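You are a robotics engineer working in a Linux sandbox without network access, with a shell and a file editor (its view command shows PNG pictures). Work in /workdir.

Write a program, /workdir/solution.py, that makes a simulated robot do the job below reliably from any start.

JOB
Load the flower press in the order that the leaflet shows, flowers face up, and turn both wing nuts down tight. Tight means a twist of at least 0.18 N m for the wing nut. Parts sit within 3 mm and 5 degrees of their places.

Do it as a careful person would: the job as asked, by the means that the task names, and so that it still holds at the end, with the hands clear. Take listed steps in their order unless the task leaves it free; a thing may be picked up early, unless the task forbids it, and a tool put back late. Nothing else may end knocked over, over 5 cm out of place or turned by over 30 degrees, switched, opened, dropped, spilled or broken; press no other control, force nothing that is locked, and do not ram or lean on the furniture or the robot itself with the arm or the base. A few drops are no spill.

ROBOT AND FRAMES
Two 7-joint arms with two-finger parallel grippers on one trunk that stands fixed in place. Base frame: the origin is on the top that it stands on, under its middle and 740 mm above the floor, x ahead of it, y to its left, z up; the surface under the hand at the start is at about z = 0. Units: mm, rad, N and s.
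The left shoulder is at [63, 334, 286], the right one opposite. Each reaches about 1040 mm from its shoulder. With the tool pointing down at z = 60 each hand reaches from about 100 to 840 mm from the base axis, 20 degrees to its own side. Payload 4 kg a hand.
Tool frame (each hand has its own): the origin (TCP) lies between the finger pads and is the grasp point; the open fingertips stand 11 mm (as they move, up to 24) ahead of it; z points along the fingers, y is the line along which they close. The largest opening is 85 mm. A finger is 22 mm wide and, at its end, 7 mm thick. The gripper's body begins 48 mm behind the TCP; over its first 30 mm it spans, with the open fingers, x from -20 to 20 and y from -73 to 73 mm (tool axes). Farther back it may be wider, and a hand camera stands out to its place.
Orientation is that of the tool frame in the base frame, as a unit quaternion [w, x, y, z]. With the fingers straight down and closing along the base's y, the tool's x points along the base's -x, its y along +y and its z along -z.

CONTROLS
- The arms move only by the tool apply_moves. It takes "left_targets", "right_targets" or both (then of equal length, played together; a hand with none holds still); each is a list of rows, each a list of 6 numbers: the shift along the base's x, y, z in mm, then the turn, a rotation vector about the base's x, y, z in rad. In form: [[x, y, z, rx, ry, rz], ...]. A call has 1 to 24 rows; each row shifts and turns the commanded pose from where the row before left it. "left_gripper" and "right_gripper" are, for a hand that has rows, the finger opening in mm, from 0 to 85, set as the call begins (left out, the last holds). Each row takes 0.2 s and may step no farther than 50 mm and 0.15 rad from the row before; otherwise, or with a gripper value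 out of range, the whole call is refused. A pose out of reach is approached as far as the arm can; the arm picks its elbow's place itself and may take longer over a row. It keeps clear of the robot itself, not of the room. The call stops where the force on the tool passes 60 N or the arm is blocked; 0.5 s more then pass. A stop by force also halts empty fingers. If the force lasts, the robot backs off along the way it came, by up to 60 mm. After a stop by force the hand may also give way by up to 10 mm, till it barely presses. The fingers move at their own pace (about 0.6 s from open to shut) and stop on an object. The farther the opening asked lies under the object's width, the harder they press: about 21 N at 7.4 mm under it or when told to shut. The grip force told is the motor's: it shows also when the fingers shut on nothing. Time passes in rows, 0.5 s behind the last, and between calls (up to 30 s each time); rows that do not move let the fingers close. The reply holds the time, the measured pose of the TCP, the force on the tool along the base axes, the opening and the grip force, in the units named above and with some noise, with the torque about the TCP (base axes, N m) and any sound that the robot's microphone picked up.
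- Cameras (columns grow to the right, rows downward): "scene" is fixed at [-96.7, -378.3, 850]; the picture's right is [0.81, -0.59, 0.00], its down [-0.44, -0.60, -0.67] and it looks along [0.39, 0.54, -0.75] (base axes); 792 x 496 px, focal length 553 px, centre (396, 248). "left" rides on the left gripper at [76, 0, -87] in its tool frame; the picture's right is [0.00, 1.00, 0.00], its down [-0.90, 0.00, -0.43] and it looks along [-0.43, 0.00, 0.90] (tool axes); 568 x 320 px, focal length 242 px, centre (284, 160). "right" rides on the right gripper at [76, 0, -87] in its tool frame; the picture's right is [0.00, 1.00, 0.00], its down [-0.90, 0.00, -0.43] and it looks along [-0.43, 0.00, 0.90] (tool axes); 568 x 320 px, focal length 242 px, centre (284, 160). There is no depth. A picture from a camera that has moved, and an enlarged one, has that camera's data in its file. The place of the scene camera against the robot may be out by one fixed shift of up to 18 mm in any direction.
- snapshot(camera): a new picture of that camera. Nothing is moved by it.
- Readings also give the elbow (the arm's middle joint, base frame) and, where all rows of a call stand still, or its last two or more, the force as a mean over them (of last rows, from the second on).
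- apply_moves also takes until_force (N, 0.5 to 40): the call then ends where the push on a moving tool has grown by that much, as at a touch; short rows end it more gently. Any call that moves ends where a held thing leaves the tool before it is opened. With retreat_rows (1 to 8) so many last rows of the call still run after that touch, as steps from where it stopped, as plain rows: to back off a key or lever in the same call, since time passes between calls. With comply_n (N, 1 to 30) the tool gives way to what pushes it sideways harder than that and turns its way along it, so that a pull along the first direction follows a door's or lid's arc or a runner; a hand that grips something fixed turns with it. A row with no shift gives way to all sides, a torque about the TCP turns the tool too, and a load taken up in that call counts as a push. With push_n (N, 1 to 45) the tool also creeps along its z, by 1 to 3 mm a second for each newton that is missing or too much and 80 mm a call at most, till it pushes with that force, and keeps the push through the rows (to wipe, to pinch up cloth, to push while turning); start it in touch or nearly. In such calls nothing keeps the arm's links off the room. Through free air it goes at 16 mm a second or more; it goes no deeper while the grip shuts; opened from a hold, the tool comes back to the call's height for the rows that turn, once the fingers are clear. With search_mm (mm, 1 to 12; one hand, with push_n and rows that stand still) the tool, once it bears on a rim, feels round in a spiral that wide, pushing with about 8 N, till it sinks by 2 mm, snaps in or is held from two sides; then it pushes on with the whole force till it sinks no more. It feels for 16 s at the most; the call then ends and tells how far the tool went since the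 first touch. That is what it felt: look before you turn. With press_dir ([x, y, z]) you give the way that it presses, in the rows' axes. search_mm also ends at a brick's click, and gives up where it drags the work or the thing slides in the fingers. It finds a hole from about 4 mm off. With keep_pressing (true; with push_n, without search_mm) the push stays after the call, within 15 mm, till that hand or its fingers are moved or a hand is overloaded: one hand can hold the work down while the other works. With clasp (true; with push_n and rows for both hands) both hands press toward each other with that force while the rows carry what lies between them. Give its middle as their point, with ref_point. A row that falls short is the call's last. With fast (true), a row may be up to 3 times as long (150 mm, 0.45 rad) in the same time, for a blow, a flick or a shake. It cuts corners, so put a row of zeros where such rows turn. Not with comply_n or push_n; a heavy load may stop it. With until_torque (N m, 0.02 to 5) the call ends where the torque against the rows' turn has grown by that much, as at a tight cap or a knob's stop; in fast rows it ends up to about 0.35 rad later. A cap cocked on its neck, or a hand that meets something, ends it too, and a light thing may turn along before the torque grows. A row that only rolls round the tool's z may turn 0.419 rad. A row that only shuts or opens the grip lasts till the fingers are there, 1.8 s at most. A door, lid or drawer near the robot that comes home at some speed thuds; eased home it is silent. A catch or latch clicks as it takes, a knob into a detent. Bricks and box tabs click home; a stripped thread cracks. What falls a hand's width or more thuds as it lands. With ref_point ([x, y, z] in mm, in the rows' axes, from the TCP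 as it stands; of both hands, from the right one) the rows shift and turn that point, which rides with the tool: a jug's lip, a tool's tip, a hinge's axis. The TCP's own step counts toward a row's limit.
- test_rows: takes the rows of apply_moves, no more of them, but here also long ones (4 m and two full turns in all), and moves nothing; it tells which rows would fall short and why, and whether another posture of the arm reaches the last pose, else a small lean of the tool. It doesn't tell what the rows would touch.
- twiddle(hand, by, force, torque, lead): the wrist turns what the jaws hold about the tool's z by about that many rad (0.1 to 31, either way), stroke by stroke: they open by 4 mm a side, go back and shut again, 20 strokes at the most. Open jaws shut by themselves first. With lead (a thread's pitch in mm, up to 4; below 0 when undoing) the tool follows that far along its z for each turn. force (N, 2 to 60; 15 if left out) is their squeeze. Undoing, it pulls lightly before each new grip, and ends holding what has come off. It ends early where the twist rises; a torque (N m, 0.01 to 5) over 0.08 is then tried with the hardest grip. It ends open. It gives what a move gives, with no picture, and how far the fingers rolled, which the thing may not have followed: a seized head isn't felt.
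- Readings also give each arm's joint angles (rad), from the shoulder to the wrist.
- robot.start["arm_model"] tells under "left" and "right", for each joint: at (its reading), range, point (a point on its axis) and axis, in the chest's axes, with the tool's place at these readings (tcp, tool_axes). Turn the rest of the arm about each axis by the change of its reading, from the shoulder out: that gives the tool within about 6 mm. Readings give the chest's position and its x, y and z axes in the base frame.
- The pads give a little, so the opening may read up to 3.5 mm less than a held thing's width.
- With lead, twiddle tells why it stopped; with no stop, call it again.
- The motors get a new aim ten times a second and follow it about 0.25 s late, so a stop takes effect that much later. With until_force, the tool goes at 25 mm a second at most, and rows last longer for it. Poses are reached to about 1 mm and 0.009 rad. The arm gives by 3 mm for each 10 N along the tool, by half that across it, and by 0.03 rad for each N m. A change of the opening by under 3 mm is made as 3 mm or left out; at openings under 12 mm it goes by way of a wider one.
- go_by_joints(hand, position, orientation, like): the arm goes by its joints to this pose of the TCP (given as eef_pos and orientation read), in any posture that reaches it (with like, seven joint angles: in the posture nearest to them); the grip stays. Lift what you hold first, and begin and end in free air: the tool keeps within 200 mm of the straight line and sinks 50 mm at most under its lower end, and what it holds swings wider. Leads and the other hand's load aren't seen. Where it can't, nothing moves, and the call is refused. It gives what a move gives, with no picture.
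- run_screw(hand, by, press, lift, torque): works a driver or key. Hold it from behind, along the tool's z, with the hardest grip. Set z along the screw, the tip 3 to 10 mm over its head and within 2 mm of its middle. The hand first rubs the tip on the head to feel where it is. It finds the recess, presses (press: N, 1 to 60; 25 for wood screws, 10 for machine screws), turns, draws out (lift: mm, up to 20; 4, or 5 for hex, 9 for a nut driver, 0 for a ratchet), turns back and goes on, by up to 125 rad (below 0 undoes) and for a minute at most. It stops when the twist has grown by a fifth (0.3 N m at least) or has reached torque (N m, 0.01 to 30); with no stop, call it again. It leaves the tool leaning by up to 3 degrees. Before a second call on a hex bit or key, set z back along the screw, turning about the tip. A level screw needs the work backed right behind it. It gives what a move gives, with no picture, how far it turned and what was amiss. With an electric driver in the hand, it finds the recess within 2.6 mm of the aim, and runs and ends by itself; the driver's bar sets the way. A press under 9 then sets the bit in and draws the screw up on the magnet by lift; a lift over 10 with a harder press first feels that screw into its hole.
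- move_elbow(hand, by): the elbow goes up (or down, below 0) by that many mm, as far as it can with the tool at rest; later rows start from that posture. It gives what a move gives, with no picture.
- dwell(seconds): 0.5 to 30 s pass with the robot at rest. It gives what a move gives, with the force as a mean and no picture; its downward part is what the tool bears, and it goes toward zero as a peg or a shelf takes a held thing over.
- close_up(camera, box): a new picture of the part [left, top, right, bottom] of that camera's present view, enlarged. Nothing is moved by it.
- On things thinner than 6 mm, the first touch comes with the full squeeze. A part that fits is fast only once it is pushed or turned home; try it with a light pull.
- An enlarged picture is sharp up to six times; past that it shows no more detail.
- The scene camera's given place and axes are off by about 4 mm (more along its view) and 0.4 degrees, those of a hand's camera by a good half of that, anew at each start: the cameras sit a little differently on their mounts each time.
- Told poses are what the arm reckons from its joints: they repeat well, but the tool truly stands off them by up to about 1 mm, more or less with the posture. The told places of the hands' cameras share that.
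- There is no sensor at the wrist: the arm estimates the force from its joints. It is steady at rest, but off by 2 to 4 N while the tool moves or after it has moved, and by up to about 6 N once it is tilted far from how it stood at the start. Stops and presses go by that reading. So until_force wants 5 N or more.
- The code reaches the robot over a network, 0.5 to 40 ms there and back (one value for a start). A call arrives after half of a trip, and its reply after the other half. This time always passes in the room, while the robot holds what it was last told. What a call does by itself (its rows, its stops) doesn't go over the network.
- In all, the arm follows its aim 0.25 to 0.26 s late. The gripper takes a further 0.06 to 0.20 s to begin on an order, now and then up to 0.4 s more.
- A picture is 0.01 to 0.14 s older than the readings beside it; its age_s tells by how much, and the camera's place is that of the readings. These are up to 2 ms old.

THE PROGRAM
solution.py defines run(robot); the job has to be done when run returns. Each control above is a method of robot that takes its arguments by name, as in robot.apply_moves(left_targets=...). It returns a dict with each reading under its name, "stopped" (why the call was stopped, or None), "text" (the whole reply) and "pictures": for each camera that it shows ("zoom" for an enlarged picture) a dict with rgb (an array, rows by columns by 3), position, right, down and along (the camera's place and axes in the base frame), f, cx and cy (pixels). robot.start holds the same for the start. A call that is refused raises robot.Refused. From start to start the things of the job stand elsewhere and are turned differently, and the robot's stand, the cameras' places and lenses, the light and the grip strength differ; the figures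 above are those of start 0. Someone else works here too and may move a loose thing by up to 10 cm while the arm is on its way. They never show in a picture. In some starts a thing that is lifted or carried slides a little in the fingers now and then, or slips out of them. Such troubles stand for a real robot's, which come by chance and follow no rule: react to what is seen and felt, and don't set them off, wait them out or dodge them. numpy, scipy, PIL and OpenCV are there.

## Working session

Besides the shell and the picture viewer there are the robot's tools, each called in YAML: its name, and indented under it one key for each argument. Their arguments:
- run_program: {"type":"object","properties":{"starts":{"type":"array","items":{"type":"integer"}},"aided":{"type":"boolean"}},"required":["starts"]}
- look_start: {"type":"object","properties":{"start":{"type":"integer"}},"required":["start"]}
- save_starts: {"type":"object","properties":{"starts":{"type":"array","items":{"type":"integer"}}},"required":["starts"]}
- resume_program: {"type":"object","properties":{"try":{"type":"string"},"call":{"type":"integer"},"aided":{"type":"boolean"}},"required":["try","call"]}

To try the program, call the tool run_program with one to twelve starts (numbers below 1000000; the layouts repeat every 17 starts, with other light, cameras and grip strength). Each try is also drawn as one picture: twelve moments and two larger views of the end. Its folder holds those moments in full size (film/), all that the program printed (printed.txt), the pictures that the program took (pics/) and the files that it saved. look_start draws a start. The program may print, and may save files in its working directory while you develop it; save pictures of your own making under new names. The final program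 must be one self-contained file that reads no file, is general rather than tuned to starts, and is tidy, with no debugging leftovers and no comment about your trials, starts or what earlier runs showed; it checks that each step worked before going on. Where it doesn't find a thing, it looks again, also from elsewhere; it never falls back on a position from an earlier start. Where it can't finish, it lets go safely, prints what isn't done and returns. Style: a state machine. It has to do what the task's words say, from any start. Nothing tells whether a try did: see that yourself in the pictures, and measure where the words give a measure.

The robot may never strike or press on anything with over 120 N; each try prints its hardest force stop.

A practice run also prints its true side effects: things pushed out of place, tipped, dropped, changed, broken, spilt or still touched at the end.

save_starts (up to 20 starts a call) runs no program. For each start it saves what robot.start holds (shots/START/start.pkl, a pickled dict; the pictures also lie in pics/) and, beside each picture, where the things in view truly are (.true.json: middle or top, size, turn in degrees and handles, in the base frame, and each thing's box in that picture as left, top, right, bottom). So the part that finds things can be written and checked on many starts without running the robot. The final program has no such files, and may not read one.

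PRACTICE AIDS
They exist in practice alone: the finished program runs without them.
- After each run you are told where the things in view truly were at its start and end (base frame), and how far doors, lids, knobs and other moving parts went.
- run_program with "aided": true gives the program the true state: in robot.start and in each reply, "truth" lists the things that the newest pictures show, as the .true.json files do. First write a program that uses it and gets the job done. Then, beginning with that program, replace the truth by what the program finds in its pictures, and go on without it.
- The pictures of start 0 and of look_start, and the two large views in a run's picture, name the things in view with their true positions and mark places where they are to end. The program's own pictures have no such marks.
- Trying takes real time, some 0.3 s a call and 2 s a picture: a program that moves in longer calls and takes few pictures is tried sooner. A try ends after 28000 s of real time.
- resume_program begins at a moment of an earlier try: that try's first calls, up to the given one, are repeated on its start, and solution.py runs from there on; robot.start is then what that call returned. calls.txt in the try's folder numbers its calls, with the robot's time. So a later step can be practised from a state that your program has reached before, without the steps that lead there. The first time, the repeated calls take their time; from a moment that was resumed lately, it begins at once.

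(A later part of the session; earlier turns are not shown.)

```bash
cd /workdir && ls -la . dev runs | head -100
```

```text
.:
total 68
drwxr-xr-x  8 agent agent  4096 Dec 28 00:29 .
drwxr-xr-x 22 root  root   4096 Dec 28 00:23 ..
drwxr-xr-x  2 agent agent  4096 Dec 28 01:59 dev
drwxr-xr-x  2 agent agent  4096 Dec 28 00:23 pics
drwxr-xr-x 28 agent agent  4096 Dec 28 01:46 runs
drwxr-xr-x 25 agent agent  4096 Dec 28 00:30 shots
-rw-r--r--  1 agent agent 28794 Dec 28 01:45 solution.py
drwxr-xr-x  3 agent agent  4096 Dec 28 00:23 start0
drwxr-xr-x  2 agent agent  4096 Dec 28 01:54 w

dev:
total 136
drwxr-xr-x 2 agent agent  4096 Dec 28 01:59 .
drwxr-xr-x 8 agent agent  4096 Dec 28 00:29 ..
-rw-r--r-- 1 agent agent  7844 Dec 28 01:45 c1.py
-rw-r--r-- 1 agent agent  1264 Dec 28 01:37 c2.py
-rw-r--r-- 1 agent agent   828 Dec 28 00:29 kin0.py
-rw-r--r-- 1 agent agent   149 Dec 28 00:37 last.sh
-rw-r--r-- 1 agent agent   908 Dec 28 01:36 lib.py
-rw-r--r-- 1 agent agent   896 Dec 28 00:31 mast.py
-rw-r--r-- 1 agent agent   601 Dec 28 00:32 mont.py
-rw-r--r-- 1 agent agent  2843 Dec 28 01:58 off.py
-rw-r--r-- 1 agent agent  2575 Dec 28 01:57 p1_base.py
-rw-r--r-- 1 agent agent 13145 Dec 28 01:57 p2_arms.py
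-rw-r--r-- 1 agent agent  2496 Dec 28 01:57 p3_kit.py
-rw-r--r-- 1 agent agent  6329 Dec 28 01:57 p4_views.py
-rw-r--r-- 1 agent agent  5421 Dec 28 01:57 p5_find.py
-rw-r--r-- 1 agent agent  6165 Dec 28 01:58 p5b_fit.py
-rw-r--r-- 1 agent agent  3614 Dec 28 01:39 p6_grips.py
-rw-r--r-- 1 agent agent  1139 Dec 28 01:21 rect.py
-rw-r--r-- 1 agent agent   606 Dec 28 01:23 t1.py
-rw-r--r-- 1 agent agent   771 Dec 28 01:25 t2.py
-rw-r--r-- 1 agent agent  1371 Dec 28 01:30 t3.py
-rw-r--r-- 1 agent agent  1112 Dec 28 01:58 t4.py
-rw-r--r-- 1 agent agent  2729 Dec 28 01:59 t5.py
-rw-r--r-- 1 agent agent  1358 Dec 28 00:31 x1.py
-rw-r--r-- 1 agent agent  1819 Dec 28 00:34 x2.py
-rw-r--r-- 1 agent agent  1164 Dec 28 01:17 x3.py
-rw-r--r-- 1 agent agent  3633 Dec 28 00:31 x_base.py

runs:
total 112
drwxr-xr-x 28 agent agent 4096 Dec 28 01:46 .
drwxr-xr-x  8 agent agent 4096 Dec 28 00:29 ..
drwxr-xr-x  4 agent agent 4096 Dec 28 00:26 002_start0
drwxr-xr-x  3 agent agent 4096 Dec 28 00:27 003_start15
drwxr-xr-x  4 agent agent 4096 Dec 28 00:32 005_start0
drwxr-xr-x  4 agent agent 4096 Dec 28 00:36 006_start11
drwxr-xr-x  4 agent agent 4096 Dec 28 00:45 007_start11
drwxr-xr-x  4 agent agent 4096 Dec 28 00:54 008_start11
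drwxr-xr-x  4 agent agent 4096 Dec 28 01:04 009_start11
drwxr-xr-x  4 agent agent 4096 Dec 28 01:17 010_start11
drwxr-xr-x  4 agent agent 4096 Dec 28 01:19 011_start11
drwxr-xr-x  4 agent agent 4096 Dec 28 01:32 012_start14
drwxr-xr-x  4 agent agent 4096 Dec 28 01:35 012_start15
drwxr-xr-x  4 agent agent 4096 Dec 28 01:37 013_start11
drwxr-xr-x  4 agent agent 4096 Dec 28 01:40 014_start0
drwxr-xr-x  4 agent agent 4096 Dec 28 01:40 014_start1000
drwxr-xr-x  4 agent agent 4096 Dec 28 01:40 014_start12
drwxr-xr-x  4 agent agent 4096 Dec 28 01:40 014_start15
drwxr-xr-x  4 agent agent 4096 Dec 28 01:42 014_start4
drwxr-xr-x  4 agent agent 4096 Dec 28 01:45 014_start9
drwxr-xr-x  4 agent agent 4096 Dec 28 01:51 015_start0
drwxr-xr-x  4 agent agent 4096 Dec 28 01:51 015_start1000
drwxr-xr-x  4 agent agent 4096 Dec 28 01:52 015_start12
drwxr-xr-x  4 agent agent 4096 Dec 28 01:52 015_start15
drwxr-xr-x  4 agent agent 4096 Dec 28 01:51 015_start16
drwxr-xr-x  4 agent agent 4096 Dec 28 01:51 015_start2
drwxr-xr-x  4 agent agent 4096 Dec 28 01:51 015_start5
drwxr-xr-x  4 agent agent 4096 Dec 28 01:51 015_start7
```

```bash
cd /workdir && cat dev/p1_base.py dev/p2_arms.py
```

```text
"""Load a flower press in the leaflet's order and tighten its two wing nuts.

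The file has five parts: the kit's measures, the arms, the pictures, finding things, and the
state machine that does the job. Lengths are in mm, angles in rad, poses are 4 x 4 matrices.
"""
import copy
import itertools
from dataclasses import dataclass

import cv2
import numpy as np
from scipy.spatial.transform import Rotation


# ---------------------------------------------------------------------------------------------
# Rigid frames
# ---------------------------------------------------------------------------------------------

DOWN = np.diag([1.0, -1.0, -1.0, 1.0])


def shift(x, y, z):
    pose = np.eye(4)
    pose[:3, 3] = x, y, z
    return pose


def turn(x, y, z):
    pose = np.eye(4)
    pose[:3, :3] = cv2.Rodrigues(np.array([x, y, z], float))[0]
    return pose


def nudge(step):
    """The pose of six numbers: a shift, then a rotation vector."""
    return shift(*step[:3]) @ turn(*step[3:])


def grid(*axes):
    """All points that these coordinates make."""
    return np.array(list(itertools.product(*axes)), float)


def inverse(pose):
    result = np.eye(4)
    result[:3, :3] = pose[:3, :3].T
    result[:3, 3] = -pose[:3, :3].T @ pose[:3, 3]
    return result


def apply(pose, points):
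    return np.asarray(points, float) @ pose[:3, :3].T + pose[:3, 3]


def difference(goal, start):
    """The shift and the rotation vector, in base axes, that lead from one pose to another."""
    spin = Rotation.from_matrix(goal[:3, :3] @ start[:3, :3].T).as_rotvec()
    return np.r_[goal[:3, 3] - start[:3, 3], spin]


def moved(pose, step):
    """The pose shifted and turned, in base axes, about its own origin."""
    result = turn(*step[3:]) @ pose
    result[:3, 3] = pose[:3, 3] + step[:3]
    return result


def raised(pose, height):
    return shift(0, 0, height) @ pose


def wrap(angle, period=2 * np.pi):
    return (angle + period / 2) % period - period / 2


def heading(pose):
    return np.arctan2(pose[1, 0] - pose[0, 1] * np.sign(pose[2, 2]),
                      pose[0, 0] + pose[1, 1] * np.sign(pose[2, 2]))


def tilt(pose):
    return np.arccos(np.clip(pose[2, 2], -1, 1))


def flat_pose(x, y, z, yaw):
    return shift(x, y, z) @ turn(0, 0, yaw)


def tool_pose(x, y, z, yaw, lean=0.0):
    """Fingers down, the camera's side toward yaw; a positive lean lifts the camera."""
    return flat_pose(x, y, z, yaw) @ DOWN @ turn(0, lean, 0)


class Trouble(Exception):
    """A step did not work, and the state machine has to look at things anew."""


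# ---------------------------------------------------------------------------------------------
# The arms
# ---------------------------------------------------------------------------------------------

SIDES = ("left", "right")
FULL_OPENING = 85.0
FINGER_HALF_WIDTH = 11.0
ROW_SHIFT, ROW_TURN, ROWS_PER_CALL, ROWS_PER_LEG = 42.0, 0.14, 24, 7
FREE_HEIGHT = 350.0
STILL = [0.0] * 6
TOUCH_FORCE = 6.0

# The hand camera's nominal place on the tool; its axes are the picture's right, down and along.
CAMERA_MOUNT = np.array([[0.0, -0.9021, -0.4314, 76.0],
                         [1.0, 0.0, 0.0, 0.0],
                         [0.0, -0.4314, 0.9021, -87.0],
                         [0.0, 0.0, 0.0, 1.0]])

# Where a hand waits, out of the other's way, with its camera over its half of the table.
WAITING = {"left": tool_pose(270, 570, 440, 1.75, 0.0), "right": tool_pose(330, -260, 450, -1.4, 0.2)}


def fingertip(opening):
    """How far the fingertips stand ahead of the TCP; they swing on links of 57 mm."""
    return np.sqrt(57.15 ** 2 - (opening / 2 - 5.2) ** 2) - 32.3


def row_count(step, pace):
    return max(1, int(np.ceil(max(np.linalg.norm(step[:3]) / pace, np.linalg.norm(step[3:]) / ROW_TURN))))


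def split(step, pace):
    """Equal rows that make up a step."""
    count = row_count(step, pace)
    return [step / count] * count


def capsule(start, end, radius, count):
    """Balls (x, y, z, radius) along a line."""
    return np.c_[np.linspace(start, end, count), np.full(count, float(radius))]


def gap(balls, others):
    if not len(balls) or not len(others):
        return np.inf
    distance = np.linalg.norm(balls[:, None, :3] - others[None, :, :3], axis=2)
    return (distance - balls[:, None, 3] - others[None, :, 3]).min()


def hand_balls(opening):
    """The fingers, the gripper, the hand camera and the wrist's housing, in the tool frame."""
    balls = [(0, 0, -68, 36), (0, 0, -105, 42), (0, 0, -145, 42), (84, 0, -102, 26),
             (56, 24, -165, 27), (56, -24, -165, 27)]
    for side in (-1, 1):
        balls += [(0, side * (opening / 2 + 8), 0, 13), (0, side * (opening / 2.4 + 18), -28, 19),
                  (0, side * (opening / 5 + 34), -58, 22)]
    return np.array(balls, float)


MAST = np.vstack([capsule((-8, 0, 5), (-8, 0, 40), 52, 2), capsule((-90, 0, 105), (55, 0, 105), 31, 6),
                  capsule((0, 0, 115), (-190, 0, 900), 22, 22)])


class Arm:
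    """One arm: what it can reach, and the moves that it makes."""

    def __init__(self, rig, side):
        self.rig, self.side = rig, side
        model = rig.robot.start["arm_model"][side]
        points = np.array(model["point"]) + rig.reading["chest position"]
        self.sign = -np.sign(model["axis"][0][2])
        self.shoulder = np.r_[points[0, :2], points[1, 2]]
        self.upper = np.linalg.norm(points[3] - points[1])
        self.fore = np.linalg.norm(points[5] - points[3])
        self.wrist_to_tool = np.linalg.norm(np.subtract(model["tcp"], model["point"][5]))
        self.column = capsule(self.shoulder * [1, 1, 0.1], self.shoulder, 48, 7)
        self.mount = CAMERA_MOUNT
        self.calibrated = False
        self.load = np.zeros((0, 4))

    @property
    def other(self):
        return self.rig.arms[SIDES[self.side == "left"]]

    def read(self, name):
        return self.rig.reading[f"{self.side}_{name}"]

    @property
    def pose(self):
        pose = shift(*self.read("eef_pos"))
        pose[:3, :3] = Rotation.from_quat(np.roll(self.read("orientation"), -1)).as_matrix()
        return pose

    @property
    def opening(self):
        return self.read("opening")

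    # What is in reach

    def wrist(self, pose):
        return pose[:3, 3] - pose[:3, 2] * self.wrist_to_tool

    def posture(self, pose):
        """The joint angles and the elbow's place for a pose, with the elbow up."""
        way = self.wrist(pose) - self.shoulder
        bearing, out = np.arctan2(way[1], way[0]), np.hypot(way[0], way[1])
        bend = np.arccos(np.clip((way @ way - self.upper ** 2 - self.fore ** 2) / (2 * self.upper * self.fore), -1, 1))
        lift = np.arctan2(out, way[2]) - np.arctan2(self.fore * np.sin(bend), self.upper + self.fore * np.cos(bend))
        rest = (turn(0, -lift - bend, 0) @ turn(0, 0, -bearing) @ pose)[:3, :3] * [-1, -1, 1]
        joints = np.array([-self.sign * bearing, lift, 0.0, bend, self.sign * np.arctan2(rest[1, 2], rest[0, 2]),
                           tilt(rest), self.sign * np.arctan2(rest[2, 1], -rest[2, 0])])
        elbow = self.shoulder + self.upper * np.r_[np.sin(lift) * np.array([np.cos(bearing), np.sin(bearing)]),
                                                   np.cos(lift)]
        return joints, elbow

    def limbs(self, pose, elbow):
        wrist = self.wrist(pose)
        return np.vstack([capsule(self.shoulder, elbow, 48, 8), capsule(elbow, wrist, 46, 6),
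                          capsule(wrist, apply(pose, (0, 0, -150)), 42, 4)])

    @staticmethod
    def hand(pose, opening, load):
        balls = np.vstack([hand_balls(opening), load])
        return np.c_[apply(pose, balls[:, :3]), balls[:, 3]]

    def body(self, with_hand=True):
        """Balls that cover the arm as it stands now."""
        limbs = np.vstack([self.column, self.limbs(self.pose, np.array(self.read("elbow")))])
        return np.vstack([limbs, self.hand(self.pose, self.opening, self.load)]) if with_hand else limbs[:-4]

    def waiting_body(self):
        pose = WAITING[self.side]
        return np.vstack([self.column, self.limbs(pose, self.posture(pose)[1]),
                          self.hand(pose, FULL_OPENING, self.load)])

    def strain(self, pose, opening=60.0, load=None):
        """Near 0 for an easy pose; it passes 1 where joints run out or the arm comes too close to something."""
        joints, elbow = self.posture(pose)
        limbs = self.limbs(pose, elbow)
        hand = self.hand(pose, opening, self.load if load is None else load)
        fixed = np.vstack([MAST, self.rig.furniture, self.other.waiting_body()])
        room = min(gap(np.vstack([limbs[2:], hand]), fixed), gap(hand, np.vstack([self.column, limbs[:6]])))
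        height = (hand[:6, 2] - hand[:6, 3]).min()
        shares = [(abs(joints[0]) - 1.9) / 0.7, (joints[3] - 2.25) / 0.23, (0.9 - joints[3]) / 0.5,
                  (abs(joints[4]) - 0.8) / 0.9, (0.45 - joints[5]) / 0.33, (joints[5] - 1.8) / 0.19,
                  (abs(joints[6]) - 2.4) / 0.52, (30 - room) / 32, (55 - height) / 30]
        return float(np.sum(np.maximum(shares, 0) ** 2))

    # Moves

    def command(self, rows, opening=None, **options):
        """Play rows, in as many calls as they need. Returns why they stopped, or None."""
        if opening is not None:
            options[f"{self.side}_gripper"] = float(opening)
        for first in range(0, len(rows), ROWS_PER_CALL):
            chunk = [[float(value) for value in row] for row in rows[first:first + ROWS_PER_CALL]]
            reply = self.rig.call("apply_moves", **{f"{self.side}_targets": chunk}, **options)
            if reply["stopped"]:
                return reply["stopped"]
        return None

    def line(self, goal, pace=ROW_SHIFT, opening=None, **options):
        return self.command(split(difference(goal, self.pose), pace), opening, **options)

    def error(self, goal):
        """How far the tool is off a pose, with a turn counted as the shift it makes 100 mm away."""
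        step = difference(goal, self.pose)
        return np.hypot(np.linalg.norm(step[:3]), 100 * np.linalg.norm(step[3:]))

    def reach(self, goal, pace=ROW_SHIFT, opening=None, within=6.0):
        """A straight move through free air that has to arrive, corrected until it is close enough."""
        for _ in range(4):
            stopped = self.line(goal, pace, opening)
            if stopped:
                raise Trouble(f"the {self.side} hand was stopped: {stopped}")
            if self.error(goal) < within:
                return
        if self.error(goal) > max(within, 2.5):
            raise Trouble(f"the {self.side} hand falls short by {self.error(goal):.0f} mm")

    def feel_down_to(self, goal):
        """Go slowly toward a pose until something is touched. Returns the height still missing."""
        self.line(goal, pace=5.0, until_force=TOUCH_FORCE)
        return self.pose[2, 3] - goal[2, 3]

    def set_fingers(self, opening):
        self.command([STILL], opening)
        return self.opening

    def rise_to(self, height):
        pose = self.pose
        if pose[2, 3] < height - 3:
            self.line(raised(pose, height - pose[2, 3]), pace=25.0)

    def raise_elbow(self):
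        """Turning the tool swings the elbow aside, where it could meet the leaflet or a wall."""
        for _ in range(2):
            if np.linalg.norm(self.posture(self.pose)[1] - self.read("elbow")) > 55:
                self.rig.call("move_elbow", hand=self.side, by=200.0)

    def arc(self, start, goal, bulge, hump):
        """Poses, a row apart, that swing the wrist round the shoulder and keep the last joint off its stop."""
        def spread(pose):
            way = self.wrist(pose) - self.shoulder
            bearing, yaw = np.arctan2(way[1], way[0]), heading(pose)
            lean = difference(inverse(tool_pose(0, 0, 0, yaw)) @ pose, np.eye(4))[3:]
            return np.r_[bearing, np.hypot(way[0], way[1]), pose[2, 3], wrap(yaw - bearing), lean]

        def gather(share):
            bearing, out, height, roll, *lean = first + share * (last - first)
            swell = np.sin(np.pi * share)
            pose = tool_pose(0, 0, 0, bearing + roll) @ turn(*lean)
            pose[:2, 3] = (self.shoulder[:2] + (out + bulge * swell) * np.array([np.cos(bearing), np.sin(bearing)])
                           + pose[:2, 2] * self.wrist_to_tool)
            pose[2, 3] = height + hump * swell ** 0.7
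            return pose

        first, last = spread(start), spread(goal)
        if abs(first[3]) > 2.2:
            stop = -self.sign * np.sign(self.read("joint angles")[6]) * np.pi
            first[3] = wrap(first[3] - stop) + stop
        count = 1
        while True:
            poses = [gather(share) for share in np.linspace(0, 1, count + 1)]
            excess = max(row_count(difference(b, a), ROW_SHIFT) for a, b in zip(poses, poses[1:]))
            if excess <= 1:
                return poses[1:]
            count += max(1, count // 5)

    def follow(self, poses, opening):
        """Pass through poses in short calls, with the elbow kept up. Tells whether the tool kept to them."""
        for first in range(0, len(poses), ROWS_PER_LEG):
            self.raise_elbow()
            leg = [self.pose] + poses[first:first + ROWS_PER_LEG]
            rows = [row for a, b in zip(leg, leg[1:]) for row in split(difference(b, a), 1.15 * ROW_SHIFT)]
            stopped = self.command(rows, opening)
            if stopped:
                raise Trouble(f"the {self.side} hand was stopped: {stopped}")
            if self.error(leg[-1]) > 20:
                return False
        self.raise_elbow()
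        return True

    def go_by_joints(self, goal):
        quaternion = np.roll(Rotation.from_matrix(goal[:3, :3]).as_quat(), 1)
        try:
            self.rig.call("go_by_joints", hand=self.side, position=goal[:3, 3].tolist(),
                          orientation=quaternion.tolist(), like=self.posture(goal)[0].tolist())
        except self.rig.robot.Refused as refusal:
            raise Trouble(f"the {self.side} hand has no way there: {refusal}") from None

    def travel(self, goal, opening=None):
        """Go to a pose above the things on the table, by the easiest of a few arcs."""
        start, ways = self.pose, []
        ends = max(self.strain(start, self.opening), self.strain(goal, self.opening))
        for bulge, hump in ((0, 0), (0, 70), (70, 0), (-70, 0), (70, 70), (-70, 70), (0, 170), (120, 170), (0, 280)):
            poses = self.arc(start, goal, bulge, hump)
            worst = max(self.strain(pose, self.opening) for pose in poses)
            ways.append((worst + (abs(bulge) + hump) / 500, poses))
            if worst < ends + 0.2:
                break
        if not self.follow(min(ways, key=lambda way: way[0])[1], opening):
            self.rise_to(FREE_HEIGHT)
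            self.go_by_joints(raised(goal, max(0, FREE_HEIGHT - goal[2, 3])))
        if self.error(goal) > 6:
            self.reach(goal, opening=opening)

    def withdraw(self):
        goal = WAITING[self.side]
        if self.error(goal) > 10:
            self.rise_to(130)
            self.travel(goal, None if len(self.load) else FULL_OPENING)


class Rig:
    """The robot, its newest readings, and what stands in the arms' way."""

    def __init__(self, robot):
        self.robot = robot
        self.reading = robot.start
        self.furniture = np.zeros((0, 4))
        self.mat_tones = {}
        self.arms = {side: Arm(self, side) for side in SIDES}

    def call(self, control, **arguments):
        reply = getattr(self.robot, control)(**arguments)
        if "clock" in reply:
            self.reading = reply
        return reply
```

```bash
cd /workdir && cat dev/p3_kit.py dev/p4_views.py dev/p5_find.py
```

```text
# ---------------------------------------------------------------------------------------------
# The kit. A part's frame lies in the middle of its underside, with x along its length.
# ---------------------------------------------------------------------------------------------

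@dataclass(frozen=True)
class Kind:
    name: str
    length: float
    width: float
    height: float
    hole: float
    colour: str
    marks: str = ""

    @property
    def half(self):
        return np.array([self.length, self.width, self.height]) / 2


BASE = Kind("press base", 204, 80, 16, 0, "orange")
VENT = Kind("vent card", 190, 54, 4, 5.5, "pale")
VIOLET = Kind("violet blotter", 190, 54, 4, 5.5, "pale", "violet")
FELT = Kind("felt pad", 190, 54, 4, 5.5, "green")
DAISY = Kind("daisy blotter", 190, 54, 4, 5.5, "pink", "pale")
BOARD = Kind("top board", 204, 58, 12, 5.0, "orange", "pale")
NUT = Kind("wing nut", 39, 14.8, 12, 4.3, "gold")

LAYERS = (VENT, VIOLET, FELT, DAISY, VENT, BOARD)
POST_X, POST_RADIUS, POST_TOP = 80.0, 4.0, 59.0
KNOB_RADIUS, KNOB_TOP = 14.0, 34.0
NUT_FLAT = np.pi / 8
THREAD_PITCH, THREAD_START = 1.25, 55.4


@dataclass(eq=False)
class Thing:
    kind: Kind
    pose: np.ndarray
    face_up: bool = True

    @property
    def place(self):
        return self.pose[:3, 3]

    def solid(self, margin=0.0):
        """The corners of the thing's box."""
        corners = grid(*[(-half - margin, half + margin) for half in self.kind.half])
        return apply(self.pose, corners + (0, 0, self.kind.height / 2))

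    def distance(self, points):
        """From points to the thing's box."""
        inside = apply(inverse(self.pose), points) - (0, 0, self.kind.height / 2)
        return np.linalg.norm(np.maximum(np.abs(inside) - self.kind.half, 0), axis=-1)


# The leaflet's frame lies in the middle of its lower edge, x to the reader's right, y away from them.
LEAFLET_WIDTH, LEAFLET_HEIGHT, LEAFLET_SLOPE = 420.0, 297.0, 1.1


def on_leaflet(across, up, depth=(0,)):
    """Points of the sheet, in the leaflet's frame."""
    return apply(turn(LEAFLET_SLOPE, 0, 0), grid(across, up, depth))


def leaflet_balls(pose):
    points = on_leaflet(np.linspace(-195, 195, 12), np.linspace(12, LEAFLET_HEIGHT - 12, 9), (-8,))
    return np.c_[apply(pose, points), np.full(len(points), 26.0)]


def leaflet_solid(pose):
    sheet = on_leaflet((-LEAFLET_WIDTH / 2 - 8, LEAFLET_WIDTH / 2 + 8), (0, LEAFLET_HEIGHT))
    return apply(pose, np.vstack([sheet, sheet * (1, 1.4, 0)]))


# ---------------------------------------------------------------------------------------------
# Pictures
# ---------------------------------------------------------------------------------------------

TABLE = (30.0, -480.0, 740.0, 590.0)


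# The middle and the spread of each colour's tones (see View.measure_tones).
COLOURS = {"mat": ((0.0, 0.0, -0.1), (0.07, 0.07, 0.45)),
           "pale": ((0.11, -0.18, 0.45), (0.06, 0.07, 0.28)),
           "green": ((-0.26, -0.47, 0.05), (0.10, 0.13, 0.40)),
           "pink": ((0.48, 0.01, 0.12), (0.12, 0.09, 0.35)),
           "violet": ((0.45, 0.55, -0.5), (0.15, 0.20, 0.35)),
           "orange": ((0.45, -0.52, -0.1), (0.07, 0.10, 0.30)),
           "beech": ((0.28, -0.46, 0.3), (0.05, 0.10, 0.18)),
           "gold": ((0.37, -1.05, -0.3), (0.13, 0.27, 0.55))}
LABEL = {name: number for number, name in enumerate(COLOURS)}
NO_COLOUR, UNSEEN = -1, -2


def on_table(points):
    return np.all((points[..., :2] > TABLE[:2]) & (points[..., :2] < TABLE[2:]), axis=-1)


def finger_solids(opening):
    """Corner points of convex solids that cover the fingers, in the tool frame."""
    pad, tip = opening / 2, fingertip(opening)
    sections = [[(11.5, pad - 0.5, tip), (11.5, pad + 8, tip), (11.5, pad - 0.5, tip - 39)],
                [(9, pad + 4, tip - 4), (9, pad + 15, tip - 9), (13, pad + 23, tip - 40), (13, pad, tip - 38)],
                [(18, pad - 1, tip - 43), (13, pad + 25, tip - 38), (18, 72, -65), (18, 12, -70)],
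                [(17, 0, -49), (17, 40, -49), (17, 40, -70), (17, 0, -70)]]
    return [np.array([(way * x, side * y, z) for x, y, z in section for way in (-1, 1)])
            for section in sections for side in (-1, 1)]


class View:
    """A picture, the pose of its camera, and the pixels that the robot hides."""

    def __init__(self, picture, rig, arm=None):
        self.arm, self.focal = arm, picture["f"]
        self.centre = np.array([picture["cx"], picture["cy"]]) - 0.5
        self.rgb = np.asarray(picture["rgb"], np.float32)
        self.size = np.array(self.rgb.shape[1::-1])
        self.told = shift(*picture["position"])
        self.told[:3, :3] = np.c_[picture["right"], picture["down"], picture["along"]]
        self.tool = arm.pose if arm else None
        self.free = self.mask(np.vstack([MAST] + [each.body(each is not arm) for each in rig.arms.values()]))
        if arm:
            for solid in finger_solids(arm.opening):
                self.hide(apply(self.tool, solid))
        self.tones = self.measure_tones(rig.mat_tones)
        self.labels = self.name_colours()

    @property
    def pose(self):
        return self.tool @ self.arm.mount if self.arm else self.told

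    def project(self, points, pose=None):
        seen = apply(inverse(self.pose if pose is None else pose), points)
        return seen[..., :2] / np.maximum(seen[..., 2:], 1.0) * self.focal + self.centre

    def rays(self, stride):
        """Unit directions of every so many pixels."""
        columns, rows = np.meshgrid(*(np.arange(stride / 2 - 0.5, size, stride) for size in self.size))
        rays = np.dstack([columns - self.centre[0], rows - self.centre[1], np.full(rows.shape, self.focal)])
        return rays @ self.pose[:3, :3].T / np.linalg.norm(rays, axis=2, keepdims=True)

    def mask(self, balls):
        way = balls[:, :3] - self.pose[:3, 3]
        tangent = np.sum(way ** 2, axis=1) - (balls[:, 3] + 4) ** 2
        hidden = np.any(self.rays(4) @ way[tangent > 0].T > np.sqrt(tangent[tangent > 0]), axis=2)
        return cv2.resize(np.uint8(~hidden), self.size.tolist(), interpolation=cv2.INTER_NEAREST)

    def hide(self, solid):
        """Take the picture of a convex solid out of the usable pixels."""
        outline = cv2.convexHull(np.int32(np.clip(self.project(solid), -9000, 9000).round()))
        cv2.fillConvexPoly(self.free, outline, 0)

    @staticmethod
    def sample(image, pixels):
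        flat = np.float32(pixels).reshape(-1, pixels.shape[-2], 2)
        return cv2.remap(image, flat, None, cv2.INTER_LINEAR).reshape(pixels.shape[:-1] + image.shape[2:])

    def shows(self, pixels):
        return self.sample(self.free * 255, pixels) > 250

    def measure_tones(self, memory):
        """Logarithms of red over green, of blue over green and of green, each less that of the table's mat."""
        logs = np.log(cv2.GaussianBlur(self.rgb, (0, 0), 0.6) + 8)
        tones = np.dstack([logs[..., 0] - logs[..., 1], logs[..., 2] - logs[..., 1], logs[..., 1]])
        rays, eye = self.rays(4), self.pose[:3, 3]
        pixels = self.project(eye + rays * 100)
        usable = on_table(eye - rays * eye[2] / np.minimum(rays[..., 2:], -0.01)) & self.shows(pixels)
        table = self.sample(tones, pixels)[usable]
        if self.arm not in memory and len(table) > 200:
            by_blueness = table[np.argsort(table[:, 1] - table[:, 0])]
            memory[self.arm] = np.median(by_blueness[int(0.6 * len(table)):int(0.9 * len(table))], axis=0)
        usual = memory.get(self.arm, np.float32([-0.04, 0.1, 4.8]))
        mat = table[np.all(np.abs(table - usual) < (0.06, 0.06, 0.6), axis=1)]
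        return tones - (np.median(mat, axis=0) if len(mat) > 200 else usual)

    def name_colours(self):
        """The number of each pixel's nearest colour, or NO_COLOUR."""
        distances = np.array([np.sum(((self.tones - np.float32(middle)) / np.float32(spread)) ** 2, axis=2)
                              for middle, spread in COLOURS.values()])
        labels = np.where(distances.min(axis=0) < 14, distances.argmin(axis=0), NO_COLOUR)
        labels[self.rgb[..., :2].min(axis=2) > 245] = LABEL["pale"]
        return labels.astype(np.int8)

    def colours_at(self, points):
        """The colour's number at each point, or UNSEEN."""
        pixels = np.rint(self.project(points)).astype(np.int32)
        inside = np.all((pixels >= 0) & (pixels < self.size), axis=-1)
        columns, rows = np.moveaxis(pixels * inside[..., None], -1, 0)
        return np.where(inside & (self.free[rows, columns] > 0), self.labels[rows, columns], UNSEEN)

    def without(self, *solids):
        """The same picture, less what these solids hide."""
        view = copy.copy(self)
        view.free = self.free.copy()
        for solid in solids:
            view.hide(solid)
        return view


# ---------------------------------------------------------------------------------------------
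# Finding things by their colours. A pattern is a list of (points, colour, whether it is wanted).
# ---------------------------------------------------------------------------------------------

def border(kind, margin, height):
    """Points along a part's outline, a margin outside it."""
    length, width = kind.half[:2] + margin
    return np.vstack([grid(np.linspace(-length, length, 9), (-width, width), (height,)),
                      grid((-length, length), np.linspace(-0.6 * width, 0.6 * width, 4), (height,))])


def part_pattern(kind):
    return [(np.vstack([border(kind, -4, kind.height), border(kind, -9, kind.height)]), kind.colour, True),
            (border(kind, 7, kind.height), kind.colour, False)]


def press_pattern(top, height):
    """The base, with the upper face of its topmost layer at this height."""
    if top is BASE:
        return part_pattern(BASE)
    rim = [] if top is BOARD else [(border(BASE, -3, BASE.height), "orange", True)]
    return rim + [(np.vstack([border(top, -4, height), border(top, -9, height)]), top.colour, True),
                  (border(BASE, 9, BASE.height), "orange", False)]


def leaflet_pattern():
    edge = np.linspace(-200, 200, 17)
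    return [(on_leaflet(edge, (9,)), "pale", True), (grid(edge, (-12,), (0,)), "pale", False),
            (on_leaflet((-202, 202), (10, 40, 80, 130, 190)), "pale", True),
            (on_leaflet((-224, 224), (2, 10, 18)), "pale", False)]


def likeness(views, pattern, places, height):
    """From 0 to 1, how well the pictures show a pattern at each of the places (x, y, yaw)."""
    cos, sin = np.cos(places[:, 2:]), np.sin(places[:, 2:])
    score = np.ones(len(places))
    for points, colour, wanted in pattern:
        x, y, z = points.T
        world = np.dstack([places[:, :1] + cos * x - sin * y, places[:, 1:2] + sin * x + cos * y,
                           np.broadcast_to(z + height, (len(places), len(z)))])
        labels = np.hstack([view.colours_at(world) for view in views])
        seen = np.sum(labels != UNSEEN, axis=1)
        right = np.sum(labels == LABEL[colour], axis=1)
        right = right if wanted else seen - right
        score *= right / np.maximum(seen, (0.7 if wanted else 0.5) * len(points))
    return score


def search(views, pattern, seeds, yaws, height, count):
    """The best few distinct matches of a pattern, as (likeness, pose)."""
    places = np.c_[np.repeat(seeds, len(yaws), axis=0), np.tile(yaws, len(seeds))]
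    scores, found = likeness(views, pattern, places, height), []
    for _ in range(count if len(places) else 0):
        if scores.max() < 0.2:
            break
        place = places[scores.argmax()]
        scores[np.linalg.norm(places[:, :2] - place[:2], axis=1) < 40] = 0
        for size in (4.0, 2.0, 1.0):
            near = place + grid(*[range(-2, 3)] * 3) * (size, size, size / 100)
            local = likeness(views, pattern, near, height)
            place = near[local > local.max() - 0.02].mean(axis=0)
        found.append((local.max(), flat_pose(place[0], place[1], height, place[2])))
    return sorted(found, key=lambda match: -match[0])


def seeds_of(view, colour, height, around=None, radius=200.0):
    """Places on the table with a good share of a colour about them."""
    xs, ys = np.arange(TABLE[0], TABLE[2], 8.0), np.arange(TABLE[1], TABLE[3], 8.0)
    points = np.dstack(np.meshgrid(xs, ys, [height], indexing="ij"))
    share = cv2.blur(np.float32(view.colours_at(points) == LABEL[colour]), (7, 7))
    near = True if around is None else np.linalg.norm(points[..., :2] - around[:2], axis=2) < radius
    return points[(share > 0.25) & near][:, :2]


HALF_TURN = np.arange(0, np.pi, np.pi / 24)
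MIDDLE = grid(np.linspace(-60, 60, 25), (-9, -4, 4, 9), (0,))


def find_leaflet(views):
    seeds = grid(np.arange(300, TABLE[2], 16), np.arange(TABLE[1], TABLE[3], 30))
    matches = search(views, leaflet_pattern(), seeds, np.arange(-2.5, -0.6, 0.08), 0.0, 8)
    return matches[0][1] if matches and matches[0][0] > 0.4 else None


def find_press(view, top, height, around=None):
    """The best match of the press, as (likeness, pose)."""
    seeds = seeds_of(view, top.colour, height, around)
    return (search([view], press_pattern(top, height), seeds, HALF_TURN, 0.0, 3) + [(0.0, None)])[0]


def marked(view, kind, pose):
    """Whether the middle of a part shows the marks that this kind has on its face."""
    labels = view.colours_at(apply(pose, MIDDLE + (0, 0, kind.height)))
    return np.sum(labels == LABEL[kind.marks]) > 0.1 * max(np.sum(labels != UNSEEN), 30)


def find_layers(view, around=None, height=10.0):
    """The cards and the top board that a picture shows, as (likeness, thing)."""
    found = []
    for kind in (VENT, FELT, DAISY, BOARD):
        seeds = seeds_of(view, kind.colour, height + kind.height, around)
        for score, pose in search([view], part_pattern(kind), seeds, HALF_TURN, height, 5 if kind is VENT else 3):
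            thing = Thing(VIOLET if kind is VENT and marked(view, VIOLET, pose) else kind, pose)
            thing.face_up = not thing.kind.marks or marked(view, thing.kind, pose)
            if score > 0.45 and all(other.distance(thing.place) > 12 for _, other in found if other.kind.colour == kind.colour):
                found.append((score, thing))
    return found
```

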